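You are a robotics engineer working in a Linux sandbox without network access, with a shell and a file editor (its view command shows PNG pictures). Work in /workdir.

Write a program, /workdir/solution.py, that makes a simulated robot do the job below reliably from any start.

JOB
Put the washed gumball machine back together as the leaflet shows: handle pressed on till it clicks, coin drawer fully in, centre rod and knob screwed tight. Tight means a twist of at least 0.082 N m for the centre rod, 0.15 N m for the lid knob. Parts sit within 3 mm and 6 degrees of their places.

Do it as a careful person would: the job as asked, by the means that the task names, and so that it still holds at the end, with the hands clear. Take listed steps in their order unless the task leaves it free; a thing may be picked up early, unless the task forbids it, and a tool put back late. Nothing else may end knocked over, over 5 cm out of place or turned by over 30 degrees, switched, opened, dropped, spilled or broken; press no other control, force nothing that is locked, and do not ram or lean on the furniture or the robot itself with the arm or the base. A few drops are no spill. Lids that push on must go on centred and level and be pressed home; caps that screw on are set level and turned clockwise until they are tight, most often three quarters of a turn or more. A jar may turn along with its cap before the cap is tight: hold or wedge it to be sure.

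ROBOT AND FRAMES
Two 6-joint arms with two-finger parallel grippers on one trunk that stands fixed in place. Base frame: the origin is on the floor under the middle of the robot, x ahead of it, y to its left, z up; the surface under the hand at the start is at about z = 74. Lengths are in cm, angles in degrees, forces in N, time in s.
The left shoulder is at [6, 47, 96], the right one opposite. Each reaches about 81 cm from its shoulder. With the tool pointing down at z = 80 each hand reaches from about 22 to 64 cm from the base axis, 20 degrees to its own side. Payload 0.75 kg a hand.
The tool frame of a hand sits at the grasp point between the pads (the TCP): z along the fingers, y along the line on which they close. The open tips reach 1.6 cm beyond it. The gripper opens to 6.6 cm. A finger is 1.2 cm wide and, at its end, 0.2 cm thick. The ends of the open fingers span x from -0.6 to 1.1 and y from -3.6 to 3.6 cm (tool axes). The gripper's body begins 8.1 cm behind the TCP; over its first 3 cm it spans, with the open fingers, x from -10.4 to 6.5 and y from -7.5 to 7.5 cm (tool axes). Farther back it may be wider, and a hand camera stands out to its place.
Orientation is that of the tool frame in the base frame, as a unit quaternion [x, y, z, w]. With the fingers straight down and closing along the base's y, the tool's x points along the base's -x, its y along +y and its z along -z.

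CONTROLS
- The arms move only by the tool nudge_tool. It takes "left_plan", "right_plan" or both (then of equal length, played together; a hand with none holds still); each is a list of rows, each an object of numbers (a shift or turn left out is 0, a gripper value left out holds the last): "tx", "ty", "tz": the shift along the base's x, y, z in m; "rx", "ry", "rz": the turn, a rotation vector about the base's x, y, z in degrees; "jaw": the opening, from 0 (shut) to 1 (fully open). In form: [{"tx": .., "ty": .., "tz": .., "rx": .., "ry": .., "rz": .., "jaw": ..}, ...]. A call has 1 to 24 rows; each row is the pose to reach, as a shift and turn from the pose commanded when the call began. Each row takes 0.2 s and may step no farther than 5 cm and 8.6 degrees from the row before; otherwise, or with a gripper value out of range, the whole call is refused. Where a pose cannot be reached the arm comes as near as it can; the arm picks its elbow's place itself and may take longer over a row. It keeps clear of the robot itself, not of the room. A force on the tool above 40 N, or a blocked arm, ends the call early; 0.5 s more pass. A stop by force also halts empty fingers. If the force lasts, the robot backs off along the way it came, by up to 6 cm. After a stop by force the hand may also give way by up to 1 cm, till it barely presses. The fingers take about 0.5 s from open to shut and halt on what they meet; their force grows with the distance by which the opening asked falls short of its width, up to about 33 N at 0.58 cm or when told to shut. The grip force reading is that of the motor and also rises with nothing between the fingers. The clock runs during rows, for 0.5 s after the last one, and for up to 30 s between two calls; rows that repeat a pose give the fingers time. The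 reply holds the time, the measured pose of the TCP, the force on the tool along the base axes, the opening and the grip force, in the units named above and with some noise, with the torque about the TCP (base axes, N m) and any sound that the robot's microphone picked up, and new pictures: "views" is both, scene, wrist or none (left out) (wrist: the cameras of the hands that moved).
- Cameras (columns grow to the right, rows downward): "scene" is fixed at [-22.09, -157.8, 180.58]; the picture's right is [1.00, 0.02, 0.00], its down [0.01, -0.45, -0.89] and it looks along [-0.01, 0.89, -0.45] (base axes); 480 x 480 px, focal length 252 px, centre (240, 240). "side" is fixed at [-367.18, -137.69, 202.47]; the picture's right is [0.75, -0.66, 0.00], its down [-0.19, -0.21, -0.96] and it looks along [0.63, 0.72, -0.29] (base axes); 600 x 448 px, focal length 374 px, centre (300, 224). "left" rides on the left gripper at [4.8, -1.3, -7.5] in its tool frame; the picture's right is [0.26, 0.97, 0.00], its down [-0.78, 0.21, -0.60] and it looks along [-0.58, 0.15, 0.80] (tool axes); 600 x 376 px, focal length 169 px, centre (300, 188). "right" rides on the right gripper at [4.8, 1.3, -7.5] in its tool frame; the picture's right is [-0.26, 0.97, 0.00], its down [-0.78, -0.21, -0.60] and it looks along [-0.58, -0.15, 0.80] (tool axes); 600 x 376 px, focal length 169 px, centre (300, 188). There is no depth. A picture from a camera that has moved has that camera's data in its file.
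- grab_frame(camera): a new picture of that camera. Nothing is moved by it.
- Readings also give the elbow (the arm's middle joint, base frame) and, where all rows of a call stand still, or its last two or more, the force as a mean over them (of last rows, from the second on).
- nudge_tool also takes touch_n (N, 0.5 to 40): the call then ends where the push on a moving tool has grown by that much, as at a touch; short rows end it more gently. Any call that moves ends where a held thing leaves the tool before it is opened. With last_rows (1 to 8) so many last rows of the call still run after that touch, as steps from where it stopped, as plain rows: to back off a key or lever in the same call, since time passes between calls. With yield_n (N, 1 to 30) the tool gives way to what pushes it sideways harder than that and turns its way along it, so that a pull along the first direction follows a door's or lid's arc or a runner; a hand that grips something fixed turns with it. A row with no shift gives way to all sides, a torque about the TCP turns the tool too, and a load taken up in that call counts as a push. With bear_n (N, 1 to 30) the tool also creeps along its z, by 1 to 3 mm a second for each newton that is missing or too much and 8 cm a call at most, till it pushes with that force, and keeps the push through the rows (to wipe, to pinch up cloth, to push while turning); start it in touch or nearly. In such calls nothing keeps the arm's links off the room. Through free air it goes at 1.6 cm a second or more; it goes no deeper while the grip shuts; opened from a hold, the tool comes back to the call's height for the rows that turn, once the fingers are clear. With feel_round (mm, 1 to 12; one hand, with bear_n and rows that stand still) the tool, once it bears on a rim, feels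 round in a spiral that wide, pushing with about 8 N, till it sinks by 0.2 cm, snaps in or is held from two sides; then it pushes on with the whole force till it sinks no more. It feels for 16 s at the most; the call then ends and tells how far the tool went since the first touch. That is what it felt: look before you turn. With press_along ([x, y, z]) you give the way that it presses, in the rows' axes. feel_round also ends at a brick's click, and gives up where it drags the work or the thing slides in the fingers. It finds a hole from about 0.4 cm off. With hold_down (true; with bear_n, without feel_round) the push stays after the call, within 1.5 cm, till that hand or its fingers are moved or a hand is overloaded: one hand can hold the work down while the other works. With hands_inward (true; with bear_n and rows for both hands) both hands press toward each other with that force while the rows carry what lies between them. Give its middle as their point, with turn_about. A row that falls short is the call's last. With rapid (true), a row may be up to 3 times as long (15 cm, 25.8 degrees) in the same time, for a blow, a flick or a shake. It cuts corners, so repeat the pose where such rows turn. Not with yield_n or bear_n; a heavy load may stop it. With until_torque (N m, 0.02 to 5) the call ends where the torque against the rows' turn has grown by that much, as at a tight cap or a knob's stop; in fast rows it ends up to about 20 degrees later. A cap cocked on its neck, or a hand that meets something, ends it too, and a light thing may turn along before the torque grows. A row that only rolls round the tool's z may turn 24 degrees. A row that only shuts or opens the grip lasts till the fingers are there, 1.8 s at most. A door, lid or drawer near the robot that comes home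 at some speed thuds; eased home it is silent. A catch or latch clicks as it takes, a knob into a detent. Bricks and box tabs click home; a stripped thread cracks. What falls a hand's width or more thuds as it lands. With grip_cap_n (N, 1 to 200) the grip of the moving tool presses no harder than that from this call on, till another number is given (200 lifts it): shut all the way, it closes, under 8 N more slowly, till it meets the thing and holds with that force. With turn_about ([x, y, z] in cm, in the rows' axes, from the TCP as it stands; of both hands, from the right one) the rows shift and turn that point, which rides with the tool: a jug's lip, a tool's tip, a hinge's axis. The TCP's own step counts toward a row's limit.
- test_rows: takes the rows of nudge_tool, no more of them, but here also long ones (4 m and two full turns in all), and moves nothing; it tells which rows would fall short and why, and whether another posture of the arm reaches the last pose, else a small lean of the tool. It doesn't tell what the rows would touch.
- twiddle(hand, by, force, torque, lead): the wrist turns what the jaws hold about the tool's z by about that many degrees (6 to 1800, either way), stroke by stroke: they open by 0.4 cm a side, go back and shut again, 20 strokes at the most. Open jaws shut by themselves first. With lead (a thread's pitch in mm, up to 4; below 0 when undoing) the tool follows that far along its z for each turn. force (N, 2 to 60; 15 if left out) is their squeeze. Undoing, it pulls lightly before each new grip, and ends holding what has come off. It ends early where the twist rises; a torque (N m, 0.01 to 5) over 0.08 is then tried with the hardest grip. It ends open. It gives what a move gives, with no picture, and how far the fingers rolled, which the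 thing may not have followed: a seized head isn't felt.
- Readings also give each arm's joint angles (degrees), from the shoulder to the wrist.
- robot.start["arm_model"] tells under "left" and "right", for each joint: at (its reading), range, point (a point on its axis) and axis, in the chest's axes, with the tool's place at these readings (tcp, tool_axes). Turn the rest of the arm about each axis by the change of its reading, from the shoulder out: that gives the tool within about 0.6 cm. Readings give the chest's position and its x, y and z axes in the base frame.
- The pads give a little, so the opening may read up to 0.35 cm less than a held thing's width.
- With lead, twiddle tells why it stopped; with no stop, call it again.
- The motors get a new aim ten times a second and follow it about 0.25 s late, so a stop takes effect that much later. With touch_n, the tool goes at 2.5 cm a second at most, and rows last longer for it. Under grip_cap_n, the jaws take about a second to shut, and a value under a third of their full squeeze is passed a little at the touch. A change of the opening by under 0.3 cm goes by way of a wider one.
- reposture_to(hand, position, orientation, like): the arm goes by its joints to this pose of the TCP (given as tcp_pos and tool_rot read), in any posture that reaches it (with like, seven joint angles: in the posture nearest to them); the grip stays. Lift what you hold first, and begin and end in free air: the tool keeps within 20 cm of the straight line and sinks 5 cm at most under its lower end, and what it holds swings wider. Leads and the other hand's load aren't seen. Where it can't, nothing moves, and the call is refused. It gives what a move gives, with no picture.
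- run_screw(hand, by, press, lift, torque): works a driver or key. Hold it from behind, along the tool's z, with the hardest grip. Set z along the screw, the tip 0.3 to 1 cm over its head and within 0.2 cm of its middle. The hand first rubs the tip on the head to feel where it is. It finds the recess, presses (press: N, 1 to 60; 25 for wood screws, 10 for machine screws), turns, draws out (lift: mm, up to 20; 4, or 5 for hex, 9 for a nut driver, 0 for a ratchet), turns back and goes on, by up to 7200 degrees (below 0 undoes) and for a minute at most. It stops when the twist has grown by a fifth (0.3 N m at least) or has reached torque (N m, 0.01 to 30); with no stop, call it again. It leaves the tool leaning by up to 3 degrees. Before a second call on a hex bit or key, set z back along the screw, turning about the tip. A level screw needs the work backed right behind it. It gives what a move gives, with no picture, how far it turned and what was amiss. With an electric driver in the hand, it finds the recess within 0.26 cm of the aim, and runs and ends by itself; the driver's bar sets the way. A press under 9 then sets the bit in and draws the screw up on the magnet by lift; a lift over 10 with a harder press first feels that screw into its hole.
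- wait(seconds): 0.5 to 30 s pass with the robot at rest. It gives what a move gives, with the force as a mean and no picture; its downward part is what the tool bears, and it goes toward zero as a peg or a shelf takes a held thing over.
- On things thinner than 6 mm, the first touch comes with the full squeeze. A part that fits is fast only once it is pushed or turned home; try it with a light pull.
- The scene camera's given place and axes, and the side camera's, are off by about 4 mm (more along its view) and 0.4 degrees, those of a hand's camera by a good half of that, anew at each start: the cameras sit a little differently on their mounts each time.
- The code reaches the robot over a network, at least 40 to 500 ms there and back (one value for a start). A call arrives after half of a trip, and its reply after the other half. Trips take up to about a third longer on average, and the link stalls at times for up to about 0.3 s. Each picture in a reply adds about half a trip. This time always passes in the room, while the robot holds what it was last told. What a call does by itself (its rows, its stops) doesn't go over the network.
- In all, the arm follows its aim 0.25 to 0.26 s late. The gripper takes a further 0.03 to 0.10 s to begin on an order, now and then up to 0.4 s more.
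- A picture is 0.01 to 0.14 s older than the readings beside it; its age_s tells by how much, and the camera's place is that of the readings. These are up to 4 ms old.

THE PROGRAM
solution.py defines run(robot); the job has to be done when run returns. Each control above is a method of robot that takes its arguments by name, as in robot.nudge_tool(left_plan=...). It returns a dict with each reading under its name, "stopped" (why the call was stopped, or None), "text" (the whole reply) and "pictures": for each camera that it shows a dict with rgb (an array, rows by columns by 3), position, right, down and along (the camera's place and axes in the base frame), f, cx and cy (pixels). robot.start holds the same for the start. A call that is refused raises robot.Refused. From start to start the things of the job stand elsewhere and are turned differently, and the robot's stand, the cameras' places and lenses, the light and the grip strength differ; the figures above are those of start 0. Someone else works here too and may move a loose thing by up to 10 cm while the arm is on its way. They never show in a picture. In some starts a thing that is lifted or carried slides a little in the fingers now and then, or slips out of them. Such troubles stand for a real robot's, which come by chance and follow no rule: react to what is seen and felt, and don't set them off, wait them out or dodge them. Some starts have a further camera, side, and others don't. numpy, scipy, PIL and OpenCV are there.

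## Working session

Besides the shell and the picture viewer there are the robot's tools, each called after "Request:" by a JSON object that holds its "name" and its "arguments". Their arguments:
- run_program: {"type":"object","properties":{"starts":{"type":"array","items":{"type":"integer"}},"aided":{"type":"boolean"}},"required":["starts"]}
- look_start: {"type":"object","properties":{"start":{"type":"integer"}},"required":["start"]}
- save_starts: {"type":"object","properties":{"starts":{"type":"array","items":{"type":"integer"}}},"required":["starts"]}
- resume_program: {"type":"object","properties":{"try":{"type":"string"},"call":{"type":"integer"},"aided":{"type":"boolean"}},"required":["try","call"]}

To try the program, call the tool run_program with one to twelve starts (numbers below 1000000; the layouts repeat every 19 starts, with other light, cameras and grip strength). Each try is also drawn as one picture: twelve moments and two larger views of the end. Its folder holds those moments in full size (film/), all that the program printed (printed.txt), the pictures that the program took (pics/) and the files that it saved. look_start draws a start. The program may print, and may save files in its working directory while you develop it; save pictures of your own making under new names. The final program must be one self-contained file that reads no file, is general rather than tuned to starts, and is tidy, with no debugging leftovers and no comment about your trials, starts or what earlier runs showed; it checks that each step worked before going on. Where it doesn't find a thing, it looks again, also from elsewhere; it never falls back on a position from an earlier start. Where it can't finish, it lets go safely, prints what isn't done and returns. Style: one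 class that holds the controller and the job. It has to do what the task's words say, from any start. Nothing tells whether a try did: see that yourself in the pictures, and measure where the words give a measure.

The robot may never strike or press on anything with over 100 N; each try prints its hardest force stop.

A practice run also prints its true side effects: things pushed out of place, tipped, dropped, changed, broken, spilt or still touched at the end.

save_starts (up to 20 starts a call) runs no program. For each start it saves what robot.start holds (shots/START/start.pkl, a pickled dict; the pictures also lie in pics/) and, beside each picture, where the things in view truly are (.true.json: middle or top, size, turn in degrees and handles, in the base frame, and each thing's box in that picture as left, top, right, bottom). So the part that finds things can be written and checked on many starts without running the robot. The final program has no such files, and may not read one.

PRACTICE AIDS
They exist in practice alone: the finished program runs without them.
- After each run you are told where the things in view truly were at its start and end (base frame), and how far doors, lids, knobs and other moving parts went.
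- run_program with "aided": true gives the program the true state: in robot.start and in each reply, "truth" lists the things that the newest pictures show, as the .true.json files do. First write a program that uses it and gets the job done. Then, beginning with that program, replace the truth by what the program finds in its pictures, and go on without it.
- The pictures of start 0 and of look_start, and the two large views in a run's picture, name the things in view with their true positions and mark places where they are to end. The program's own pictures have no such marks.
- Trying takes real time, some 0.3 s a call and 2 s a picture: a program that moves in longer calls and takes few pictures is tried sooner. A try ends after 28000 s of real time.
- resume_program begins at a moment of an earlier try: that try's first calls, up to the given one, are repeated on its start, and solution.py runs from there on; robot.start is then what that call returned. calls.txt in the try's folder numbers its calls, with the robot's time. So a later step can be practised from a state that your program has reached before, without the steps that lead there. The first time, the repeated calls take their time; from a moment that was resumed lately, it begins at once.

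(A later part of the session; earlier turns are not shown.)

```bash
cd /workdir; cat src/g_core.py
```

```text
# ---------------------------------------------------------------- the controller and the job

ARM_DOUBT = np.r_[1.5, 1.5, 1.5, 3, 3, 3, 0, 0.05, 0.3, 0.5, 0.5, 0, 0.04, 0.04, 0.06, 0.2, 0.2, 0.2] + 1e-4
READING_NOISE = spread(0.04, 0.15)
# Doubts of a held part's pose: as just gripped, at rest, after sliding and after swivelling in the pinch.
GRIPPED, STILL = spread(0.08, 0.04, 0.08, 0.8, 1.5, 0.8), spread(0.06, 0.01, 0.06, 0.1, 1.2, 0.1)
SLID, SWUNG = spread(0.3, 0.02, 0.3, 0.4, 2.5, 0.4), spread(0.08, 0.02, 0.08, 0.3, 3.5, 0.3)
WOBBLE = spread(0.1, 2.5)  # doubt of how a tumbled part lies
SIDE_PARTS = ('drawer', 'chute', 'plate', 'handle')
STAGES = (['drawer'], ['chute', 'plate', 'handle'], ['wheel', 'baffle', 'rod', 'ring', 'globe', 'lid', 'knob'])
SWEEP = 9  # how far the machine reaches from its axis
PARKED = np.array([5, -35, 105, 0, 90, 0.])


class Assembler:
    """Finds the parts, calibrates the arms on them, and assembles the machine. A step that fails raises RuntimeError."""

    def __init__(self, robot):
        self.robot = robot
        self.random = np.random.default_rng(1)
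        self.arms = {side: SimpleNamespace(side=side, errors=slice(18 * k, 18 * k + 18), held=None, job=None, friction=np.c_[np.zeros(6), PLAY],
                                           friction_doubt=np.diag([0.25, 0.1]) * PLAY[:, None, None] ** 2)
                     for k, side in enumerate(SIDES)}
        self.clicks, self.handle_clicked = 0, False
        self.take_readings(robot.start)
        self.guess = np.r_[np.zeros(36), TABLE]
        self.guess_doubt = np.r_[ARM_DOUBT, ARM_DOUBT, 0.3]
        self.estimate, self.covariance = self.guess.copy(), np.diag(self.guess_doubt ** 2)
        self.sightings, self.spots, self.fitted, self.ignored, self.lost = [], {}, [], [], set()
        self.machine, self.setbacks, self.absences, self.homes, self.under_way = PARTS['body'].model, [], [], {}, None
        self.turn_evidence, self.touched = {}, set()
        self.views, self.backdrop, self.unknown = [], shift(70, 0, TABLE) @ spin(Y, 25), [solid((20, 120), 100, (0, TABLE + 15))]
        for arm in self.arms.values():
            arm.aim, arm.aim_known = arm.read, False
            self.find_mount(arm, robot.start['pictures'][arm.side])

    # ------------------------------------------------------------ readings and plain moves

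    def take_readings(self, reply):
        self.reply = reply
        self.clicks += any(word in reply['text'].partition('heard:')[2].split('\n')[0] for word in ('snap', 'click'))
        for side, arm in self.arms.items():
            arm.read, arm.gap = read_angles(side, reply), reply[side + '_finger_gap']

    def angles(self, arm, read=None):
        return true_angles(arm.side, self.estimate[arm.errors], arm.read if read is None else read)

    def readings_for(self, arm, q):
        return q - (self.angles(arm, q) - q)

    def tool(self, arm):
        return tool_at(arm.side, self.angles(arm))

    def other(self, arm):
        return next(a for a in self.arms.values() if a is not arm)

    def command(self, control, arm, **arguments):
        """Calls a control that moves the arm by itself, after which its aim is known only roughly."""
        self.take_readings(getattr(self.robot, control)(**arguments))
        arm.aim, arm.aim_known = arm.read, False
        if arm.held and ('left the tool' in (self.reply['stopped'] or '') or arm.gap < min(0.12, arm.held_gap - 0.25)):
            self.lose_hold(arm)

    def lose_hold(self, arm):
        name, arm.held, arm.job = arm.held, None, None
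        self.new_spot(name, self.tool(arm) @ arm.hold)
        self.lose(name, 'slipped out of the fingers')

    def lose(self, name, why):
        """Ends the step; the part has to be found again."""
        self.lost |= {name, 'rest'} if name == 'rod' else {name}
        self.views = []
        raise RuntimeError('the %s %s' % (PARTS[name].title, why))

    def send(self, arm, aims, gap=None, turn_limit=8.3, **options):
        """Rows that aim the joints at these readings. Tells whether they ran to their end."""
        corners = np.r_[[arm.aim], aims]
        poses = tool_at(arm.side, corners)
        steps = step_between(poses[:-1], poses[1:])
        turns = np.maximum(norm(steps[:, 3:]), np.abs(np.diff(corners, axis=0)).max(1))
        pieces = np.maximum(norm(steps[:, :3]) / 4.8, turns / turn_limit).astype(int) + 1
        aims = np.concatenate([np.linspace(a, b, n + 1)[1:] for a, b, n in zip(corners, aims, pieces)])
        for rows in np.array_split(aims, -(-len(aims) // 24)):
            origin, poses = tool_at(arm.side, arm.aim), tool_at(arm.side, rows)
            steps = np.c_[(poses[:, :3, 3] - origin[:3, 3]) / 100, rotvec(poses @ inverse(origin))]
            plan = [dict(zip(('tx', 'ty', 'tz', 'rx', 'ry', 'rz'), step.tolist())) for step in steps]
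            if gap is not None:
                plan[0]['jaw'], gap = float(np.clip(gap / OPEN, 0, 1)), None
            known = arm.aim_known
            self.command('nudge_tool', arm, **{arm.side + '_plan': plan}, **options)
            if self.reply['stopped']:
                return False
            if 'out of reach' not in self.reply['text']:
                arm.aim, arm.aim_known = rows[-1], known
        return True

    def slack(self, arm, q):
        """By how much the joints' aim must differ from their readings for the arm to bear only itself."""
        return arm.friction[:, 0] + DROOP * gravity_loads(arm.side, q)

    def follow(self, arm, path, gap=None, free=True, force=(0, 0, 0)):
        """Moves through rows of joint angles, each aim leading by the friction that the joint has to overcome."""
        if not arm.aim_known:
            self.reposture(arm, self.angles(arm))
        readings, way, ways = self.readings_for(arm, path), np.zeros(6), []
        steps = np.diff(np.r_[[arm.read], readings], axis=0)
        for step, ahead in zip(steps, np.cumsum(steps[::-1], 0)[::-1]):
            way = np.where(np.abs(step) + np.abs(ahead) > 0.03, np.sign(step), way)
            ways.append(way)
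        play = arm.friction[:, 1] + DRAG * np.abs(gravity_loads(arm.side, readings))
        push = lead_for(arm.side, readings[-1], force)
        aims = readings + self.slack(arm, readings) + np.array(ways) * play
        rest = readings[-1] + self.slack(arm, readings[-1]) + push
        aims = np.r_[aims, aims[-1] + np.outer([0.33, 0.67, 1], push)] if push.any() else aims
        done = self.send(arm, np.r_[aims, aims[-1:], aims[-1:], [rest]], gap)
        if done and free and arm.aim_known:
            self.learn_friction(arm, way, readings[-1] - arm.read, np.abs(steps).sum(0))
            arm.aim_known = np.abs(readings[-1] - arm.read).max() < 1.5
        return done

    def learn_friction(self, arm, way, shortfall, distance):
        """Kalman step for the middle and half width of each joint's dead band."""
        doubt = arm.friction_doubt + np.diag([1, 0.3]) * (PLAY ** 2 * (0.01 + 0.08 * min(distance.max() / 20, 1)))[:, None, None]
        slope = np.stack([np.abs(way), way], 1)
        cross = (doubt @ slope[..., None])[..., 0]
        gain = cross / (dot(slope, cross) + 0.13 ** 2 + (0.1 * min(distance.max() / 10, 1)) ** 2)[:, None]
        arm.friction += gain * np.clip(shortfall, -0.6, 0.6)[:, None]
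        arm.friction = np.c_[np.clip(arm.friction[:, 0], -1.3, 1.3), np.clip(arm.friction[:, 1], 0.2 * PLAY, 2 * PLAY)]
        arm.friction_doubt = doubt - gain[:, :, None] * cross[:, None]

    def paced(self, arm, corners, pace):
        """Rows along a line through joint space, at most pace cm apart, that start and end gently."""
        part = np.linspace(0, 1, 41)[1:, None]
        q = np.concatenate([corners[:1]] + [a + part * (b - a) for a, b in zip(corners, corners[1:])])
        tools = tool_at(arm.side, q)
        steps = step_between(tools[:-1], tools[1:])
        rows = np.max([norm(steps[:, :3]) / pace, norm(steps[:, 3:]) / min(2 * pace, 6.5),
                       np.abs(np.diff(q, axis=0)).max(1) / 8], 0)
        rows = np.r_[0, np.cumsum(rows + 1e-9)]
        count = int(np.ceil(rows[-1])) + 2 * (rows[-1] > 1.5)
        speed = np.minimum(np.minimum(np.arange(1, count + 1), np.arange(count, 0, -1)) / 3, 1)
        at = np.cumsum(speed) / speed.sum() * rows[-1]
        return np.stack([np.interp(at, rows, joint) for joint in q.T], 1)

    def line(self, arm, start, end, q=None):
        """Joint angles along a straight line of the tool."""
        step = step_between(start, end)
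        count = int(max(norm(step[:3]) / 2, norm(step[3:]) / 6)) + 2
        path = [self.angles(arm) if q is None else q]
        for tool in moved(start, np.linspace(0, 1, count)[:, None] * step):
            path.append(posture_near(arm.side, tool, path[-1]))
        return np.array(path[1:])

    def slide(self, arm, tool, pace=1.5, gap=None, free=True, force=(0, 0, 0)):
        """Moves the tool along a straight line, and then pushes with the force."""
        path = self.line(arm, self.tool(arm), tool)
        if leeway(path).min() < -9:
            raise RuntimeError('a short move lies out of reach')
        return self.follow(arm, self.paced(arm, path, pace), gap, free, force)

    def settle(self, arm, tool, point=PINCH, within=0.05, axes=np.eye(3), tries=7, free=True):
        """Corrects the tool's pose till a point of it (tool frame) lies within the given distances along the axes."""
        weights = np.eye(6) / 0.7
        weights[:3, :3] = tool[:3, :3].T @ axes / within
        for _ in range(tries):
            q = self.angles(arm)
            miss = step_between(tool_at(arm.side, q + np.r_[np.zeros((1, 6)), np.eye(6)]) @ pose(point), tool @ pose(point)) @ weights
            if norm(miss[0, :3]) < 1 and norm(miss[0, 3:]) < 1.3:
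                break
            slope, effort = (miss[0] - miss[1:]).T, np.diag([0.1, 0.3, 0.3, 0.3, 0.3, 0.3])
            for stiff in (1e4, 0):
                step = np.linalg.solve(slope.T @ slope + effort + np.diag([0, stiff, 0, 0, 0, 0]), slope.T @ miss[0])
                if norm((miss[0] - slope @ step)[3:]) < 0.9:
                    break
            step = np.where(np.abs(step) < 0.025, 0, step)
            self.follow(arm, self.paced(arm, np.array([q, q + step]), 0.5), free=free)

    def roll(self, arm, angle, turn_limit=23, **options):
        """Turns the hand clockwise about its own axis, by the last joint alone."""
        return self.send(arm, np.tile(arm.aim + (0, 0, 0, 0, 0, SIDES[arm.side] * angle), (3, 1)), None, turn_limit, **options)

    def grip(self, arm, gap, force=200):
        """Opens or shuts the fingers without moving the arm."""
        self.send(arm, np.tile(arm.aim, (3, 1)), gap, grip_cap_n=force)

    # ------------------------------------------------------------ calibration
    # The unknowns are each arm's errors, the table's height and the spots (x, y, heading) where parts were seen.

    def new_spot(self, name, place, doubt=(2, 2, 30), lie=None):
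        """From now on the part counts as lying about at this pose; earlier sightings stay with its old spot."""
        if lie is None:
            lie = self.spots[name].lie if name in self.spots else PARTS[name].lies[0]
        flat = place @ inverse(lie)
        values = [flat[0, 3], flat[1, 3], heading(flat)]
        self.spots[name] = SimpleNamespace(at=len(self.estimate) + np.arange(3), lie=lie)
        self.guess, self.estimate = np.r_[self.guess, values], np.r_[self.estimate, values]
        self.guess_doubt = np.r_[self.guess_doubt, doubt]
        self.covariance = np.pad(self.covariance, (0, 3))
        self.covariance[-3:, -3:] = np.diag(np.square(doubt))

    def spot_in_machine(self, name, place):
        """Gives a part a spot at a pose that is not flat on the table."""
        self.new_spot(name, place, (0.2, 0.2, 3), spin(Z, -heading(place)) @ shift(*-place[:2, 3], -self.estimate[36]) @ place)

    def where(self, name):
        if name in self.fitted:
            return self.where('body') @ PARTS[name].seat
        x, y, angle = self.estimate[self.spots[name].at]
        return shift(x, y, self.estimate[36]) @ spin(Z, angle) @ self.spots[name].lie

    def middle(self, name):
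        """The place on the table under a part's middle."""
        return np.r_[self.estimate[self.spots[name].at[:2]], TABLE]

    def in_machine(self, name):
        return not any(np.array_equal(self.spots[name].lie, lie) for lie in PARTS[name].lies)

    def tumbled(self, name):
        return is_tumbled(self.where(name)) and not self.in_machine(name)

    def wobble(self, name):
        return seen_from(self.spots[name].lie, WOBBLE) * self.tumbled(name) * (4 if name == 'rod' else 1)

    def camera(self, view):
        arm = self.arms[view.side]
        return moved(tool_at(arm.side, self.angles(arm, view.read)) @ arm.mount, self.estimate[arm.errors][12:])

    def mount(self, arm):
        return moved(arm.mount, self.estimate[arm.errors][12:])

    def expected(self, arm, read, at, lie):
        """Poses of spots in the camera's frame, their slopes by the unknowns that matter, and those unknowns."""
        unknowns = np.c_[np.tile(np.r_[arm.errors, 36], (len(at), 1)), at]
        v = self.estimate[unknowns] + np.r_[np.zeros((1, 22)), np.eye(22)][:, None] * 0.01
        camera = moved(tool_at(arm.side, true_angles(arm.side, v, read)) @ arm.mount, v[..., 12:18])
        seen = inverse(camera) @ shift(v[..., 19], v[..., 20], v[..., 18]) @ spin(Z, v[..., 21]) @ lie
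        return seen[0], np.moveaxis(step_between(seen[0], seen[1:]), 0, -1) / 0.01, unknowns

    def foresee(self, arm, read, name):
        """Where a part should show in the camera's frame at these readings, and the doubt of that."""
        spot = self.spots[name]
        seen, slope, unknowns = self.expected(arm, read, np.tile(spot.at, (len(read), 1)), spot.lie)
        return seen, slope @ self.covariance[np.ix_(unknowns[0], unknowns[0])] @ np.swapaxes(slope, 1, 2)

    def record(self, view, name, found):
        noise = seen_from(found.seen, READING_NOISE) + 4 * self.wobble(name)
        knowledge = found.knowledge @ np.linalg.inv(np.eye(6) + noise @ found.knowledge)
        self.sightings.append(SimpleNamespace(side=view.side, read=view.read, spot=self.spots[name], seen=found.seen,
                                              knowledge=(knowledge + knowledge.T) / 2))
        for _ in range(3):
            self.improve_estimate()

    def improve_estimate(self):
        """One robust Gauss-Newton step over all sightings."""
        normal = np.diag(self.guess_doubt ** -2.0)
        pull = normal @ (self.guess - self.estimate)
        for arm in self.arms.values():
            own = [s for s in self.sightings if s.side == arm.side]
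            if not own:
                continue
            seen, slopes, unknowns = self.expected(arm, *(np.array(v) for v in zip(*[(s.read, s.spot.at, s.spot.lie) for s in own])))
            misses = step_between(seen, np.array([s.seen for s in own]))
            for s, slope, index, miss in zip(own, slopes, unknowns, misses):
                s.misfit = miss @ s.knowledge @ miss
                weight = s.knowledge / (1 + getattr(s, 'tried', 0) * s.misfit / 25)
                s.tried = 1
                normal[np.ix_(index, index)] += slope.T @ weight @ slope
                pull[index] += slope.T @ weight @ miss
        self.covariance = np.linalg.inv(normal)
        self.estimate = self.estimate + self.covariance @ pull

    # ------------------------------------------------------------ looking

    def view_of(self, arm, picture):
        return SimpleNamespace(side=arm.side, read=arm.read, focal=picture['f'],
                               centre=np.array([picture['cx'], picture['cy']]) - 0.5,
                               image=cv2.GaussianBlur(picture['rgb'].astype(np.float32), (0, 0), 0.6),
                               mask=np.zeros(picture['rgb'].shape[:2], np.uint8))

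    def find_mount(self, arm, picture):
        tool = inverse(given_pose(picture)) @ tool_at(arm.side, arm.read)
        arm.lens = self.view_of(arm, picture)
        found = fit(arm.lens, sampled(finger_shape(arm.gap), 0.15), tool, seen_from(tool, spread(0.25, 0.2)))
        arm.mount = inverse(found.seen if found.worth > 0.5 else tool)
        arm.lens.mask = finger_mask(arm.lens, arm.mount, 0)

    def picture(self, arm):
        view = self.view_of(arm, self.robot.grab_frame(camera=arm.side)['pictures'][arm.side])
        view.mask = finger_mask(view, self.mount(arm), arm.gap)
        return view

    def blockers(self, view, name, seen):
        """Triangles, in the camera's frame, of the other parts that may stand in front of one that has pose seen."""
        arm, back = self.arms[view.side], inverse(self.camera(view))
        faces = [NO_FACES]
        if arm.held not in (None, name):
            faces.append(carry(inverse(self.mount(arm)) @ arm.hold, PARTS[arm.held].model['faces']))
        for other in set(self.lying()) - self.lost - {name}:
            there = back @ self.where(other)
            if norm(np.cross(there[:3, 3], unit(seen[:3, 3]))) < 14 and there[2, 3] < seen[2, 3] + 12:
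                faces.append(carry(there, self.model_of(other)['faces']))
        return np.concatenate(faces)

    def model_of(self, name):
        return self.machine if name == 'body' else PARTS[name].model

    def lying(self):
        """The parts that lie on the table."""
        held = [arm.held for arm in self.arms.values()]
        return [name for name in self.spots if name not in held and name not in self.fitted]

    def measure(self, view, name):
        """Fits a part on the table in a picture. Gives its pose as this camera sees it, or None if it is not there."""
        seen, doubt = (v[0] for v in self.foresee(self.arms[view.side], view.read[None], name))
        doubt = 2 * (doubt + seen_from(seen, READING_NOISE)) + self.wobble(name)
        found = fit(view, self.model_of(name), seen, doubt, self.blockers(view, name, seen))
        if not convincing(found):
            return None
        self.record(view, name, found)
        return self.camera(view) @ found.seen

    def check_turn(self, view, name):
        """A part may look much alike after a quarter or half turn. Adds up the evidence for each, till one clearly leads."""
        (seen,), (doubt,) = self.foresee(self.arms[view.side], view.read[None], name)
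        turns, blockers = spin(Z, np.arange(0, 360, 90)), self.blockers(view, name, seen)
        fits = [fit(view, self.model_of(name), seen @ t, seen_from(t, 2 * doubt + spread(0.2, 0.5)), blockers) for t in turns]
        evidence = self.turn_evidence.pop(name) + np.array([found.evidence for found in fits]) * any(map(convincing, fits))
        best = evidence.argmax()
        if evidence[best] < np.sort(evidence)[-2] + 60:
            self.turn_evidence[name] = np.roll(evidence, -best)
        if best:
            self.new_spot(name, self.where(name) @ turns[best], (0.7, 0.7, 6))
            raise RuntimeError('the %s lies another way round' % PARTS[name].title)

    def fit_held(self, view, hold, doubt):
        """Fits the held part; doubt is the covariance of its pose about the fingertips, in the tool's axes."""
        arm = self.arms[view.side]
        seen = inverse(self.mount(arm)) @ hold
        doubt = seen_from(pose(-arm.grasp.pinch) @ hold, doubt) + spread(0, 0, 0, 0, 0, 4) * (arm.held in HUBBED and doubt.any())
        found = fit(view, self.model_of(arm.held), seen, doubt, self.blockers(view, arm.held, seen))
        found.hold = self.mount(arm) @ found.seen
        return found

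    def measure_held(self, view, doubt=None):
        """Checks how the part sits in the hand. Unless a doubt is given, it counts as moved only on clear evidence."""
        arm = self.arms[view.side]
        best = self.fit_held(view, arm.hold, spread(0, 0) if doubt is None else doubt)
        rivals = [(self.fit_held(view, arm.hold, STILL), 0.08)] if doubt is None else []

        def swivelled(axis, angles):
            return pose(arm.grasp.pinch) @ spin(axis, np.outer(angles, (1, -1)).ravel()) @ pose(-arm.grasp.pinch) @ arm.hold

        if arm.held in HANGING:
            rivals += [(self.fit_held(view, hold, GRIPPED), 0.04) for hold in swivelled(X, [1, 3, 5.5, 8])]
        if best.worth < 0.75 * arm.clearness:
            rivals += [(self.fit_held(view, arm.hold, SLID), 0.13)]
            rivals += [(self.fit_held(view, hold, SWUNG), 0.16) for hold in swivelled(Y, [6, 13, 21, 30])]
        weight = max(best.weight, 5)
        best = max([(best, 0)] + rivals, key=lambda rival: rival[0].evidence - rival[1] * weight)[0]
        if best.worth > 0.3:
            arm.hold, arm.clearness = best.hold, max(best.worth, 0.5 * (arm.clearness + best.worth), 0.55)
        return best.worth > 0.3

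    # ------------------------------------------------------------ keeping clear

    def obstacles(self, skip=(), close=None, body=None):
        """Poses and blocks of the table, the robot's stand, what stands behind the parts, and the parts.
        With close, the fingers' ends may come near the table and the parts so named; body puts the machine elsewhere."""
        blocks = [(shift(z=self.estimate[36]), solid(200, 200, (-50, 0)), close is not None and 'close'),
                  (np.eye(4), solid((-30, 19), 67, (0, 84)), None), (self.backdrop, solid((0, 60), 100, 60), None)]
        blocks += [(pose(shoulder(side)), disc(8, -15, 6), 'base') for side in SIDES] + [(np.eye(4), block, None) for block in self.unknown]
        blocks += [(pose(self.where(name)[:3, 3]), disc(PARTS[name].reach + 7, 0, 2 * PARTS[name].solids[0].half[2]), None)
                   for name in self.lost if name in self.spots]
        machine = ['body'] + self.fitted if body is not None else []
        return blocks + [(body @ PARTS[name].seat if name in machine else self.where(name), block, name in (close or ()) and 'close')
                         for name in self.lying() + self.fitted if name not in (*skip, *self.ignored) for block in PARTS[name].solids]

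    def balls(self, arm, gap=None):
        """Balls that cover the hand and what it holds, in the tool's frame."""
        balls = hand_balls(arm.side, arm.gap if gap is None else gap)
        return np.r_[balls, balls_at(arm.held, arm.hold)] if arm.held else balls

    def clearance(self, arm, q, balls, obstacles, alone=False):
        """For each posture, the middles of the arm's balls and how far each is from touching anything."""
        middles, radii = arm_balls(arm.side, q, balls)
        room = np.full(middles.shape[:-1], 30.0)
        low, high = middles.reshape(-1, 3).min(0), middles.reshape(-1, 3).max(0)
        for place, block, kind in obstacles:
            middle = carry(place, block.middle)
            if norm(middle - np.clip(middle, low, high)) < norm(block.half) + 9:
                own = slice(6 * (kind == 'close'), len(balls) if kind == 'base' else None)
                room[..., own] = np.minimum(room[..., own], distance_to(block, carry(inverse(place), middles[..., own, :])))
        if not alone:
            other = self.other(arm)
            theirs, sizes = arm_balls(other.side, self.angles(other), self.balls(other))
            near = norm(theirs - np.clip(theirs, low, high)) < 16
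            if near.any():
                room = np.minimum(room, (norm(middles[..., None, :] - theirs[near]) - sizes[near]).min(-1) - 1)
        return middles, room - radii

    def route(self, arm, goal, balls, care=1.0):
        """Corners of a free path through joint space, found in a road map whose roads are checked as needed."""
        start, obstacles = self.angles(arm), self.obstacles()
        ends, end_room = self.clearance(arm, np.array([start, goal]), balls, obstacles)
        margin = care * np.where(balls_are_fine(balls), 1.8, 2.5)
        lean = angle_between(tool_at(arm.side, np.array([start, goal]))[:, :3, :3] @ arm.hold[:3, 2], Z).max() if arm.held else 0

        def free(q):
            middles, room = self.clearance(arm, q, balls, obstacles)
            needed = np.minimum(margin, (end_room - 0.15 / care + 0.15 * care * norm(middles[:, None] - ends)).min(1))
            upright = arm.held not in TOP_HEAVY or angle_between(tool_at(arm.side, q)[:, :3, :3] @ arm.hold[:3, 2], Z) < lean + 15
            return (room >= needed).all(1) & upright

        tools = tool_at(arm.side, np.array([start, goal]))
        nodes = [start, goal]
        for part, up, back in product((0, 0.33, 0.67, 1), (0, 3, 7, 12, 18, 26), (0, 7, 15)):
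            q = start + part * (goal - start)
            tool = pose(tools[0, :3, 3] + part * (tools[1, :3, 3] - tools[0, :3, 3]), tool_at(arm.side, q)[:3, :3])
            if arm.held in TOP_HEAVY and lean < 20:
                top = tool[:3, :3] @ arm.hold[:3, 2]
                tool[:3, :3] = turn(np.degrees(np.cross(top, Z))) @ tool[:3, :3]
            tool[:3, 3] += up * Z + back * unit((shoulder(arm.side) - tool[:3, 3]) * (1, 1, 0))
            nodes.append(posture_near(arm.side, tool, q))
        for end, back, up in product((0, 1), (2, 5, 9), (0, 3, 8)):
            nodes.append(posture_near(arm.side, shift(z=up) @ tools[end] @ shift(z=-back), nodes[end]))
        part = self.random.random((120, 1))
        nodes = np.r_[nodes, start + part * (goal - start) + self.random.normal((0, -15, 0, 0, 0, 0), (15, 15, 20, 25, 25, 30), (120, 6))]
        nodes = np.r_[nodes[:2], [q for q in nodes[2:] if leeway(q) > 1] or np.zeros((0, 6))]
        nodes = nodes[free(nodes) | (np.arange(len(nodes)) < 2)]
        roads = norm((nodes[:, None] - nodes) * (1, 1, 0.8, 0.4, 0.5, 0.3)) + 6 + 25 * (np.outer(nodes[:, 4], nodes[:, 4]) < 0)
        checked = set()
        for _ in range(400):
            way, before = [1], dijkstra(roads, indices=0, return_predecessors=True)[1]
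            if before[1] < 0:
                break
            while way[-1]:
                way.append(before[way[-1]])
            for a, b in zip(way, way[1:]):
                if (a, b) not in checked:
                    count = int(roads[a, b] / 1.5) + 2
                    if not free(np.linspace(nodes[a], nodes[b], count)[1:-1]).all():
                        roads[a, b] = roads[b, a] = 0
                        break
                    checked.add((a, b))
            else:
                return nodes[way[::-1]]
        if care > 0.4:
            return self.route(arm, goal, balls, care * 0.6)
        raise RuntimeError('no free way for the %s arm' % arm.side)

    def travel(self, arm, goal, gap=None):
        """Takes the arm to a posture by a free path."""
        for _ in range(3):
            corners = self.route(arm, goal, self.balls(arm, max(arm.gap, gap or 0)))
            flips = np.flatnonzero(corners[1:, 4] * corners[:-1, 4] < 0) + 1
            for k, leg in enumerate(np.split(corners, flips)):
                if k:
                    self.reposture(arm, leg[0])
                if len(leg) > 1 and not self.follow(arm, self.paced(arm, np.r_[[self.angles(arm)], leg[1:]], 2.5 if arm.held else 3.5), gap):
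                    break
            if np.abs(self.angles(arm) - goal).max() < 8:
                return
        raise RuntimeError('the %s arm did not get where it was sent' % arm.side)

    def reposture(self, arm, q):
        """Goes by the joints, which passes the straight wrist and leaves the aim exactly known."""
        aim = self.readings_for(arm, q)
        aim += self.slack(arm, aim)
        tool = tool_at(arm.side, aim)
        try:
            self.command('reposture_to', arm, hand=arm.side, position=tool[:3, 3].tolist(),
                         orientation=Rotation.from_matrix(tool[:3, :3]).as_quat().tolist(), like=np.insert(aim, 2, 0).tolist())
        except self.robot.Refused:
            raise RuntimeError('the %s arm cannot change its posture' % arm.side) from None
        if not self.reply['stopped']:
            arm.aim, arm.aim_known = aim, True

    def park(self, arm):
        if np.abs(self.angles(arm) - PARKED).max() > 8:
            self.travel(arm, PARKED)

    def effort(self, arm, q):
        """Cost of a posture: the way there, and lack of room for the joints."""
        return (0.02 * norm((q - self.angles(arm)) * (1, 1, 1, 0.6, 0.6, 0.5)) + 3 * np.exp(-np.maximum(leeway(q), 0) / 8)
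                + 3 * (q[..., 4] < 0) + 0.00015 * q[..., 3] ** 2)

    def viewpoints(self, arm, target, distances, slopes, azimuths=np.arange(0, 360, 30), margin=2.0):
        """Postures from which the camera has the target in the free part of its picture, and their lines of sight."""
        distance, slope, azimuth, roll = grid(distances, slopes, azimuths, np.arange(0, 360, 30))
        camera = pose(target) @ spin(Z, azimuth) @ spin(Y, 90 + np.array(slope)) @ spin(Z, roll) @ shift(z=-distance)
        tools = camera @ spin(X, -24) @ inverse(self.mount(arm))
        q = postures(arm.side, tools)[0]
        good = np.flatnonzero((leeway(q) > 4) & (tools[:, 2, 2] < -0.2))
        if len(good):
            good = good[self.clearance(arm, q[good], self.balls(arm), self.obstacles())[1].min(1) > margin]
        return q[good], camera[good, :3, 3]
```

```bash
cd /workdir; grep -n "INSTALL lid" runs/035_start3/notes.txt; awk '/INSTALL lid/{f=1} f' runs/035_start3/notes.txt | grep -v -E "head pan|examine" | head -120 | cut -c1-190 | grep -v "out of reach" | head -90
```

```text
1076:[1068 c435 p108] INSTALL lid
2161:[1497 c626 p143] INSTALL lid
2590:[1744 c711 p162] INSTALL lid
[1068 c435 p108] INSTALL lid
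[1068 c435 p108]   take lid left lean 10.00 cost 0.47
[1079 c437 p109]    fit lid pic 108 score 0.93 weight 97.48 share 0.80 off [ 0.11 -0.    0.04 -0.08 -0.18  0.27] sd [0.1 0.1 0.1 0.2 0.2 3.2]
[1081 c439 p110]    fit lid pic 109 score 0.94 weight 97.72 share 0.77 off [ 0.03  0.03  0.02 -0.08 -0.16 -0.27] sd [0.1 0.1 0.1 0.2 0.2 1.9]
[1085 c441 p110]     gap 2.59 of 2.64
[1088 c443 p111]    fit lid pic 110 score 0.95 weight 86.25 share 0.65 off [ 0.03 -0.01 -0.02 -0.02 -0.1  -0.05] sd [0.1 0.1 0.1 0.9 1.4 0.8]
[1088 c443 p111]   fetched lid hold [ 0.05 -0.01 -0.05 -0.01 -0.09 -0.05]
[1095 c446 p112]    fit lid pic 111 score 0.76 weight 86.25 share 0.65 off [ 0. -0. -0. -0.  0. -0.] sd [0. 0. 0. 0. 0. 0.]
[1095 c446 p112]    fit lid pic 111 score 0.86 weight 86.10 share 0.64 off [ 0.02 -0.01  0.03  0.34  0.98 -0.  ] sd [0.1 0.  0.1 0.4 1.1 0.1]
[1095 c446 p112]    fit machine pic 111 score 0.43 weight 28.30 share 0.01 off [ 0.27  0.06  0.01  0.04 -0.2   0.37] sd [0.2 0.2 0.1 0.2 0.2 0.5]
[1095 c446 p112]    fit machine pic 111 score 0.33 weight 39.02 share 0.02 off [-0.02  0.02 -0.    0.06  0.05 -0.05] sd [1.3 1.3 0.1 0.2 0.2 9.9]
[1095 c446 p112]    fit rod pic 111 score -1 weight 0.00 share 0.00 off [0. 0. 0. 0. 0. 0.] sd [0.1 0.1 0.1 0.4 0.4 0.4]
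[1099 c448 p113]    fit lid pic 112 score 0.89 weight 86.10 share 0.64 off [-0. -0.  0.  0. -0. -0.] sd [0. 0. 0. 0. 0. 0.]
[1099 c448 p113]    fit lid pic 112 score 0.89 weight 86.11 share 0.64 off [-0.   -0.    0.    0.   -0.02 -0.  ] sd [0.1 0.  0.1 0.4 1.1 0.1]
[1099 c448 p113]    fit machine pic 112 score 0.38 weight 58.56 share 0.03 off [ 0.04 -0.05  0.03  0.02 -0.03 -0.09] sd [0.2 0.2 0.1 0.2 0.2 0.5]
[1099 c448 p113]    fit machine pic 112 score 0.37 weight 58.57 share 0.03 off [ 0.03  0.    0.02  0.07 -0.05 -0.28] sd [1.3 1.3 0.1 0.2 0.2 9.9]
[1099 c448 p113]    fit rod pic 112 score -1 weight 0.00 share 0.00 off [0. 0. 0. 0. 0. 0.] sd [0.1 0.1 0.1 0.4 0.4 0.4]
[1109 c454 p114]    fit lid pic 113 score 0.86 weight 86.10 share 0.64 off [-0.  0.  0.  0. -0.  0.] sd [0. 0. 0. 0. 0. 0.]
[1109 c454 p114]    fit lid pic 113 score 0.86 weight 86.08 share 0.64 off [-0.    0.    0.   -0.01 -0.05  0.  ] sd [0.1 0.  0.1 0.4 1.1 0.1]
[1109 c454 p114]    fit machine pic 113 score 0.43 weight 33.25 share 0.02 off [ 0.58 -0.13  0.02  0.08 -0.08 -2.61] sd [0.3 0.3 0.1 0.2 0.2 1.7]
[1109 c454 p114]    fit machine pic 113 score 0.47 weight 33.73 share 0.02 off [ 0.57 -0.16  0.01  0.01 -0.02 -3.4 ] sd [1.3 1.3 0.1 0.2 0.2 9.9]
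[1109 c454 p114]    fit rod pic 113 score -1 weight 1.86 share 0.02 off [0. 0. 0. 0. 0. 0.] sd [0.1 0.1 0.1 0.4 0.4 0.4]
[1109 c454 p114]      offset <genexpr> [-0.65 -0.12  1.82] [-0.3  0.4  3.3] [-9. -7.  3.]
[1109 c454 p114]      offset <genexpr> [-0.65 -0.12  1.82] [-0.3  0.4  3.3] [-9. -7.  3.]
[1109 c454 p114]      offset <genexpr> [-0.65 -0.12  1.82] [-0.3  0.4  3.3] [-9. -7.  3.]
[1109 c454 p114]      offset <genexpr> [-0.65 -0.12  1.82] [-0.3  0.4  3.3] [-9. -7.  3.]
[1109 c454 p114]      offset <genexpr> [-0.65 -0.12  1.82] [-0.3  0.4  3.3] [-9. -7.  3.]
[1109 c454 p114]      offset <genexpr> [-0.65 -0.12  1.82] [-0.3  0.4  3.3] [-9. -7.  3.]
[1109 c454 p114]      offset <genexpr> [-0.65 -0.12  1.82] [-0.3  0.4  3.3] [-9. -7.  3.]
[1109 c454 p114]      offset <genexpr> [-0.65 -0.12  1.82] [-0.3  0.4  3.3] [-9. -7.  3.]
[1109 c454 p114]      offset <genexpr> [-0.65 -0.12  1.82] [-0.3  0.4  3.3] [-9. -7.  3.]
[1109 c454 p114]      offset <genexpr> [-0.65 -0.12  1.82] [-0.3  0.4  3.3] [-9. -7.  3.]
[1109 c454 p114]      offset <genexpr> [-0.65 -0.12  1.82] [-0.3  0.4  3.3] [-9. -7.  3.]
[1109 c454 p114]      offset <genexpr> [-0.65 -0.12  1.82] [-0.3  0.4  3.3] [-9. -7.  3.]
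[1109 c454 p114]      offset <genexpr> [-0.65 -0.12  1.82] [-0.3  0.4  3.3] [-9. -7.  3.]
[1109 c454 p114]      offset <genexpr> [-0.65 -0.12  1.82] [-0.3  0.4  3.3] [-9. -7.  3.]
[1109 c454 p114]      offset <genexpr> [-0.65 -0.12  1.82] [-0.3  0.4  3.3] [-9. -7.  3.]
[1109 c454 p114]      offset <genexpr> [-0.65 -0.12  1.82] [-0.3  0.4  3.3] [-9. -7.  3.]
[1109 c454 p114]      offset <genexpr> [-0.65 -0.12  1.82] [-0.3  0.4  3.3] [-9. -7.  3.]
[1109 c454 p114]      offset <genexpr> [-0.65 -0.12  1.82] [-0.3  0.4  3.3] [-9. -7.  3.]
[1109 c454 p114]      offset <genexpr> [-0.65 -0.12  1.82] [-0.3  0.4  3.3] [-9. -7.  3.]
[1109 c454 p114]      offset <genexpr> [-0.65 -0.12  1.82] [-0.3  0.4  3.3] [-9. -7.  3.]
[1109 c454 p114]      offset <genexpr> [-0.65 -0.12  1.82] [-0.3  0.4  3.3] [-9. -7.  3.]
[1109 c454 p114]      offset <genexpr> [-0.65 -0.12  1.82] [-0.3  0.4  3.3] [-9. -7.  3.]
[1109 c454 p114]      offset <genexpr> [-0.65 -0.12  1.82] [-0.3  0.4  3.3] [-9. -7.  3.]
[1109 c454 p114]      offset <genexpr> [-0.65 -0.12  1.82] [-0.3  0.4  3.3] [-9. -7.  3.]
[1109 c454 p114]      offset <genexpr> [-0.65 -0.12  1.82] [-0.3  0.4  3.3] [-9. -7.  3.]
[1109 c454 p114]     stir
[1115 c456 p115]    fit lid pic 114 score 0.88 weight 86.10 share 0.64 off [-0. -0. -0.  0. -0.  0.] sd [0. 0. 0. 0. 0. 0.]
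[1115 c456 p115]    fit lid pic 114 score 0.88 weight 86.08 share 0.64 off [-0.   -0.   -0.   -0.02 -0.05  0.  ] sd [0.1 0.  0.1 0.4 1.1 0.1]
[1115 c456 p115]    fit machine pic 114 score 0.43 weight 36.25 share 0.02 off [ 0.42 -0.09 -0.03 -0.07 -0.29 -1.51] sd [0.3 0.3 0.1 0.2 0.2 1.7]
[1115 c456 p115]    fit rod pic 114 score -1 weight 1.88 share 0.02 off [0. 0. 0. 0. 0. 0.] sd [0.1 0.1 0.1 0.4 0.4 0.4]
[1115 c456 p115]      offset <genexpr> [-0.63  0.02  1.67] [0.  0.8 1.3] [-5. -2. -3.]
[1115 c456 p115]      offset <genexpr> [-0.63  0.02  1.67] [0.  0.8 1.3] [-5. -2. -3.]
[1115 c456 p115]      offset <genexpr> [-0.63  0.02  1.67] [0.  0.8 1.3] [-5. -2. -3.]
[1115 c456 p115]      offset <genexpr> [-0.63  0.02  1.67] [0.  0.8 1.3] [-5. -2. -3.]
[1115 c456 p115]      offset <genexpr> [-0.63  0.02  1.67] [0.  0.8 1.3] [-5. -2. -3.]
[1115 c456 p115]      offset <genexpr> [-0.63  0.02  1.67] [0.  0.8 1.3] [-5. -2. -3.]
[1115 c456 p115]      offset <genexpr> [-0.63  0.02  1.67] [0.  0.8 1.3] [-5. -2. -3.]
[1115 c456 p115]      offset <genexpr> [-0.63  0.02  1.67] [0.  0.8 1.3] [-5. -2. -3.]
[1115 c456 p115]      offset <genexpr> [-0.63  0.02  1.67] [0.  0.8 1.3] [-5. -2. -3.]
[1115 c456 p115]      offset <genexpr> [-0.63  0.02  1.67] [0.  0.8 1.3] [-5. -2. -3.]
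[1115 c456 p115]      offset <genexpr> [-0.63  0.02  1.67] [0.  0.8 1.3] [-5. -2. -3.]
[1115 c456 p115]      offset <genexpr> [-0.63  0.02  1.67] [0.  0.8 1.3] [-5. -2. -3.]
[1115 c456 p115]      offset <genexpr> [-0.63  0.02  1.67] [0.  0.8 1.3] [-5. -2. -3.]
[1115 c456 p115]      offset <genexpr> [-0.63  0.02  1.67] [0.  0.8 1.3] [-5. -2. -3.]
[1115 c456 p115]      offset <genexpr> [-0.63  0.02  1.67] [0.  0.8 1.3] [-5. -2. -3.]
[1115 c456 p115]      offset <genexpr> [-0.63  0.02  1.67] [0.  0.8 1.3] [-5. -2. -3.]
[1115 c456 p115]      offset <genexpr> [-0.63  0.02  1.67] [0.  0.8 1.3] [-5. -2. -3.]
[1115 c456 p115]      offset <genexpr> [-0.63  0.02  1.67] [0.  0.8 1.3] [-5. -2. -3.]
[1115 c456 p115]      offset <genexpr> [-0.63  0.02  1.67] [0.  0.8 1.3] [-5. -2. -3.]
[1115 c456 p115]      offset <genexpr> [-0.63  0.02  1.67] [0.  0.8 1.3] [-5. -2. -3.]
[1115 c456 p115]      offset <genexpr> [-0.63  0.02  1.67] [0.  0.8 1.3] [-5. -2. -3.]
[1115 c456 p115]      offset <genexpr> [-0.63  0.02  1.67] [0.  0.8 1.3] [-5. -2. -3.]
[1115 c456 p115]      offset <genexpr> [-0.63  0.02  1.67] [0.  0.8 1.3] [-5. -2. -3.]
[1115 c456 p115]      offset <genexpr> [-0.63  0.02  1.67] [0.  0.8 1.3] [-5. -2. -3.]
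[1115 c456 p115]      offset <genexpr> [-0.63  0.02  1.67] [0.  0.8 1.3] [-5. -2. -3.]
[1133 c465 p116]    fit lid pic 115 score 0.39 weight 86.10 share 0.64 off [-0.  0.  0. -0.  0. -0.] sd [0. 0. 0. 0. 0. 0.]
[1133 c465 p116]    fit lid pic 115 score 0.79 weight 85.83 share 0.63 off [-0.1   0.01  0.02  0.53  1.86 -0.  ] sd [0.1 0.  0.1 0.4 1.1 0.1]
[1133 c465 p116]    fit lid pic 115 score 0.86 weight 84.20 share 0.62 off [-0.1  -0.    0.02  0.03  2.07  0.03] sd [0.3 0.1 0.3 0.9 2.4 0.4]
[1133 c465 p116]    fit lid pic 115 score 0.84 weight 85.00 share 0.62 off [ 0.09 -0.07  0.03 -1.85 -3.57  0.02] sd [0.1 0.1 0.1 1.2 3.3 0.3]
[1133 c465 p116]    fit lid pic 115 score 0.82 weight 84.98 share 0.62 off [-0.29  0.07  0.03  2.21  7.66  0.01] sd [0.1 0.1 0.1 1.2 3.3 0.3]
[1133 c465 p116]    fit lid pic 115 score 0.80 weight 85.01 share 0.62 off [  0.31  -0.15   0.08  -4.24 -10.13   0.02] sd [0.1 0.1 0.1 1.2 3.3 0.3]
[1133 c465 p116]    fit lid pic 115 score 0.77 weight 84.98 share 0.62 off [-0.51  0.15  0.07  4.59 14.22  0.01] sd [0.1 0.1 0.1 1.2 3.3 0.3]
[1133 c465 p116]    fit lid pic 115 score 0.48 weight 83.72 share 0.64 off [  0.53  -0.24   0.03  -5.03 -12.69  -0.  ] sd [0.1 0.1 0.1 1.2 3.3 0.3]
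[1133 c465 p116]    fit lid pic 115 score 0.23 weight 77.81 share 0.57 off [ 0.07 -0.01 -0.03  0.33  0.92  0.01] sd [0.1 0.1 0.1 1.2 3.3 0.3]
[1133 c465 p116]    fit lid pic 115 score 0.28 weight 107.61 share 0.68 off [-0.13 -0.01  0.06  0.44  2.34 -0.01] sd [0.1 0.1 0.1 1.2 3.3 0.3]
[1133 c465 p116]    fit lid pic 115 score 0.21 weight 78.10 share 0.61 off [-0.07  0.05 -0.07  1.97  5.14  0.01] sd [0.1 0.1 0.1 1.2 3.3 0.3]
[1133 c465 p116]    fit machine pic 115 score 0.40 weight 39.70 share 0.02 off [ 0.13 -0.04 -0.02 -0.01 -0.04  0.29] sd [0.3 0.3 0.1 0.2 0.2 1.7]
[1133 c465 p116]    fit machine pic 115 score 0.41 weight 39.68 share 0.02 off [ 0.16 -0.08 -0.01 -0.14 -0.09 -0.43] sd [1.3 1.3 0.1 0.2 0.2 9.9]
```

```bash
cd /workdir; awk '/INSTALL lid/{f=1} f' runs/035_start3/notes.txt | grep -v -E "head pan|examine|   fit |offset|out of reach" | head -75 | cut -c1-170; echo; grep -E "fit .* pic 15[4-7]|fit .* pic 161" runs/035_start3/notes.txt | cut -c1-170 | tail -22; cat runs/035_start3/printed.txt | head -20
```

```text
[1068 c435 p108] INSTALL lid
[1068 c435 p108]   take lid left lean 10.00 cost 0.47
[1085 c441 p110]     gap 2.59 of 2.64
[1088 c443 p111]   fetched lid hold [ 0.05 -0.01 -0.05 -0.01 -0.09 -0.05]
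[1109 c454 p114]     stir
[1133 c465 p116]     stir
[1159 c477 p118]     stir
[1190 c489 p120]     stir
[1219 c500 p121]   <nudge_tool> stopped in row 7 (left hand): the force on the tool passed its limit at 40 N ; the commanded pose is now the measured one
[1221 c501 p122]     stir
[1243 c510 p123]   <nudge_tool> stopped in row 4 (left hand): the force on the tool passed its limit at 40 N ; the commanded pose is now the measured one
[1251 c514 p123]   <nudge_tool> stopped in row 6 (left hand): the force on the tool passed its limit at 40 N ; the commanded pose is now the measured one
[1253 c515 p124]     stir
[1282 c527 p125]   <nudge_tool> stopped in row 7 (left hand): the force on the tool passed its limit at 40 N ; the commanded pose is now the measured one
[1284 c528 p126]     stir
[1311 c540 p127]   <nudge_tool> stopped in row 10 (left hand): the force on the tool passed its limit at 40 N ; the commanded pose is now the measured one
[1313 c541 p128]     stir
[1343 c555 p130]     stir
[1373 c567 p132]     stir
[1398 c579 p134]     stir
[1422 c591 p136]     stir
[1446 c603 p138]     stir
[1473 c615 p140] SPOIL lid [ 0.34 -0.17  0.  ]
[1497 c626 p143]   inspected lid [ 0.21  0.01  1.06  1.08 -5.37  0.17]
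[1497 c626 p143]       TRUE lid in body [-0.06  0.1  20.9 ] yaw -88.00 tilt 6 body [39.2, 10.7, 78.5] 83.00 0
[1497 c626 p143] TROUBLE the lid lies askew install < install < persist
[1497 c626 p143] INSTALL lid
[1497 c626 p143]   take lid left lean 10.00 cost 0.22
[1519 c637 p145]     gap 2.61 of 2.64
[1521 c639 p146]   fetched lid hold [ 0.03  0.04 -0.01  0.43  0.43  0.08]
[1543 c652 p149]     stir
[1559 c659 p151]     stir
[1585 c671 p153]     stir
[1606 c679 p155]     stir
[1622 c684 p156]   <nudge_tool> stopped in row 7 (left hand): the force on the tool passed its limit at 40 N ; the commanded pose is now the measured one
[1636 c692 p156]   <nudge_tool> stopped in row 5 (left hand): the force on the tool passed its limit at 40 N ; the commanded pose is now the measured one
[1641 c695 p157]     stir
[1644 c696 p157] TROUBLE SVD did not converge _raise_linalgerror_svd_nonconvergence < svd < scipy.spatial.transform._rotation.Rotation.from_matrix < rotvec < step_between
[1651 c700 p157] FIND body
[1652 c702 p157]   <nudge_tool> heard: thud
[1656 c703 p158]   identify body False lie [0] [36.59 12.66] 82.45 views [157] cpu 22.04
[1683 c705 p159]   identify body False lie [0] [38.4  10.41] 82.44 views [157, 158] cpu 24.02
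[1712 c707 p160]   identify body False lie [0] [38.4  10.41] 82.48 views [157, 158, 159] cpu 11.50
[1729 c709 p161]   identify body False lie [0] [38.46 10.49] 82.46 views [157, 158, 159, 160] cpu 10.65
[1729 c709 p161]   found [38.46 10.49 73.75] 82.46
[1729 c709 p161]    truth body [39.2, 10.6, 78.5] yaw 83.00 tilt 0 [74.0, 83.0]
[1729 c709 p161] FIND lid
[1744 c711 p162]   inspected lid [ 0.01  0.14  0.17  0.4   0.93 -1.51]
[1744 c711 p162]       TRUE lid in body [29.63 19.26  1.1 ] yaw -112.00 tilt 180 body [39.2, 10.6, 78.5] 83.00 0
[1744 c711 p162]   found [38.24 10.63 92.35] 83.00
[1744 c711 p162]    truth lid [23.3, 42.4, 75.1] yaw -29.00 tilt 180 [74.0, 76.3]
[1744 c711 p162] INSTALL lid
[1744 c711 p162] DONE lid
[1744 c711 p162] INSTALL knob
[1744 c711 p162] MOVE knob 4.75 [36.93 -1.43] up [0. 0. 1.]
[1744 c711 p162]   take knob right lean 10.00 cost 4.75
[1768 c720 p164]     gap 2.49 of 2.56
[1795 c732 p167]    truth knob [37.7, -1.0, 74.9] yaw 77.00 tilt 0 [74.0, 75.8]
[1795 c732 p167]   take knob left lean 0.00 cost 3.57
[1820 c741 p169]     gap 2.54 of 2.56
[1822 c743 p170] SPOIL knob
[1829 c745 p170]   gaps [4.33, 4.51]
[1829 c745 p170] TROUBLE the lid knob slipped out of the fingers lose < lose < lose_hold < fetch < fetch
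[1834 c748 p170] FIND knob
[1845 c752 p172]   inspected knob None
[1845 c752 p172]       TRUE knob in body [-18.33   6.11   1.3 ] yaw -126.00 tilt 87 body [39.2, 10.6, 78.5] 83.00 0
[1860 c755 p173]   identify knob True lie [1] [29.86 -7.17] -33.37 views [172] cpu 4.22
[1889 c765 p177]   identify knob True lie [1] [29.92 -6.92] -31.74 views [173, 174, 175, 176] cpu 3.84
[1905 c770 p179]   found [29.44 -7.68 75.02] 148.26
[1905 c770 p179]    truth knob [30.5, -6.8, 75.3] yaw -43.00 tilt 87 [73.6, 77.0]
[1905 c770 p179] MOVE drawer 4.86 [36.44 37.11] up [0. 0. 1.]
[1905 c770 p179]   take drawer left lean 10.00 cost 4.86
[1921 c774 p180]   gaps [6.58, 5.79]
[1921 c774 p180] TROUBLE the coin drawer is not where it was lose < lose < sight < take < take
[1927 c777 p180] FIND body

[1744 c711 p162]    fit lid pic 161 score 0.36 weight 116.09 share 0.89 off [-0.17  0.37 -0.34  5.53  0.7  -4.29] sd [ 0.1  0.1  0.1  1.5  1.5 25. ]
[1744 c711 p162]    fit lid pic 161 score 0.17 weight 113.83 share 0.87 off [-0.18 -0.1  -0.11  0.21  1.47 -4.87] sd [ 0.1  0.1  0.1  1.5  1.5 25. ]
[1744 c711 p162]    fit lid pic 161 score 0.45 weight 115.70 share 0.91 off [-0.06  0.19  0.09  0.15  2.07  3.2 ] sd [ 0.1  0.1  0.1  1.5  1.5 25. ]
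[1744 c711 p162]    fit lid pic 161 score 0.40 weight 111.74 share 0.90 off [ 0.01  0.29 -0.19  2.91  0.91  2.2 ] sd [ 0.1  0.1  0.1  1.5  1.5 25. ]
[1744 c711 p162]    fit lid pic 161 score 0.47 weight 115.70 share 0.92 off [ 0.18  0.17 -0.14  1.95  0.64 -2.13] sd [ 0.1  0.1  0.1  1.5  1.5 25. ]
[1744 c711 p162]    fit lid pic 161 score 0.36 weight 114.66 share 0.90 off [-0.07  0.15 -0.17  2.97  3.74  2.38] sd [ 0.1  0.1  0.1  1.5  1.5 25. ]
[1744 c711 p162]    fit lid pic 161 score 0.34 weight 113.02 share 0.91 off [-0.4   0.18 -0.24  0.04  1.55  3.13] sd [ 0.1  0.1  0.1  1.5  1.5 25. ]
[1744 c711 p162]    fit lid pic 161 score 0.38 weight 114.34 share 0.91 off [-0.3  -0.14 -0.05 -1.08  2.46  6.58] sd [ 0.1  0.1  0.1  1.5  1.5 25. ]
[1744 c711 p162]    fit lid pic 161 score 0.42 weight 114.89 share 0.90 off [ 0.04 -0.01  0.12 -1.24  0.34 -0.04] sd [ 0.1  0.1  0.1  1.5  1.5 25. ]
[1744 c711 p162]    fit lid pic 161 score 0.42 weight 116.14 share 0.92 off [ 0.3  -0.15  0.23  2.14  0.18 -4.51] sd [ 0.1  0.1  0.1  1.5  1.5 25. ]
[1744 c711 p162]    fit lid pic 161 score 0.38 weight 115.03 share 0.90 off [ 0.38  0.13  0.07  3.23 -2.85  2.35] sd [ 0.1  0.1  0.1  1.5  1.5 25. ]
[1744 c711 p162]    fit lid pic 161 score 0.23 weight 112.82 share 0.90 off [ 0.06 -0.13 -0.06  1.7   0.76 -1.94] sd [ 0.1  0.1  0.1  1.5  1.5 25. ]
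[1744 c711 p162]    fit lid pic 161 score 0.22 weight 111.39 share 0.90 off [-0.09 -0.05 -0.11  0.46  0.2  35.65] sd [ 0.1  0.1  0.1  1.5  1.5 25. ]
[1744 c711 p162]    fit lid pic 161 score 0.21 weight 113.65 share 0.90 off [-0.    0.19 -0.16  2.78  1.21  3.74] sd [ 0.1  0.1  0.1  1.5  1.5 25. ]
[1744 c711 p162]    fit lid pic 161 score 0.22 weight 114.12 share 0.90 off [-0.12  0.08  0.07  1.16  1.37  2.36] sd [ 0.1  0.1  0.1  1.5  1.5 25. ]
[1744 c711 p162]    fit lid pic 161 score 0.22 weight 114.36 share 0.90 off [ -0.07  -0.14  -0.01   0.44   1.41 -11.42] sd [ 0.1  0.1  0.1  1.5  1.5 25. ]
[1744 c711 p162]    fit lid pic 161 score 0.36 weight 115.18 share 0.91 off [-0.04 -0.17 -0.07  2.15 -3.17 -4.78] sd [ 0.1  0.1  0.1  1.5  1.5 25. ]
[1744 c711 p162]    fit lid pic 161 score 0.22 weight 115.08 share 0.90 off [-0.02  0.03 -0.03  0.69 -0.22 -0.72] sd [ 0.1  0.1  0.1  1.5  1.5 25. ]
[1744 c711 p162]    fit lid pic 161 score 0.23 weight 113.68 share 0.90 off [-0.18  0.09 -0.08 -0.94  0.71 -2.28] sd [ 0.1  0.1  0.1  1.5  1.5 25. ]
[1744 c711 p162]    fit lid pic 161 score 0.22 weight 109.81 share 0.88 off [ 0.01  0.02 -0.08  0.51 -0.15  0.46] sd [ 0.1  0.1  0.1  1.5  1.5 25. ]
[1744 c711 p162]    fit lid pic 161 score 0.22 weight 108.58 share 0.88 off [-0.03 -0.    0.03 -0.34 -0.12  9.22] sd [ 0.1  0.1  0.1  1.5  1.5 25. ]
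[1744 c711 p162]    fit lid pic 161 score 0.22 weight 112.80 share 0.90 off [ 0.1   0.   -0.06  1.38 -2.01  5.71] sd [ 0.1  0.1  0.1  1.5  1.5 25. ]
T411 the baffle plate lies askew
T433 the baffle plate is not where it was
T892 the globe ring lies askew
T1497 the lid lies askew
numpy/linalg/_linalg.py:2431: RuntimeWarning: invalid value encountered in det
  r = _umath_linalg.det(a, signature=signature)
T1644 SVD did not converge
T1829 the lid knob slipped out of the fingers
T1921 the coin drawer is not where it was
```

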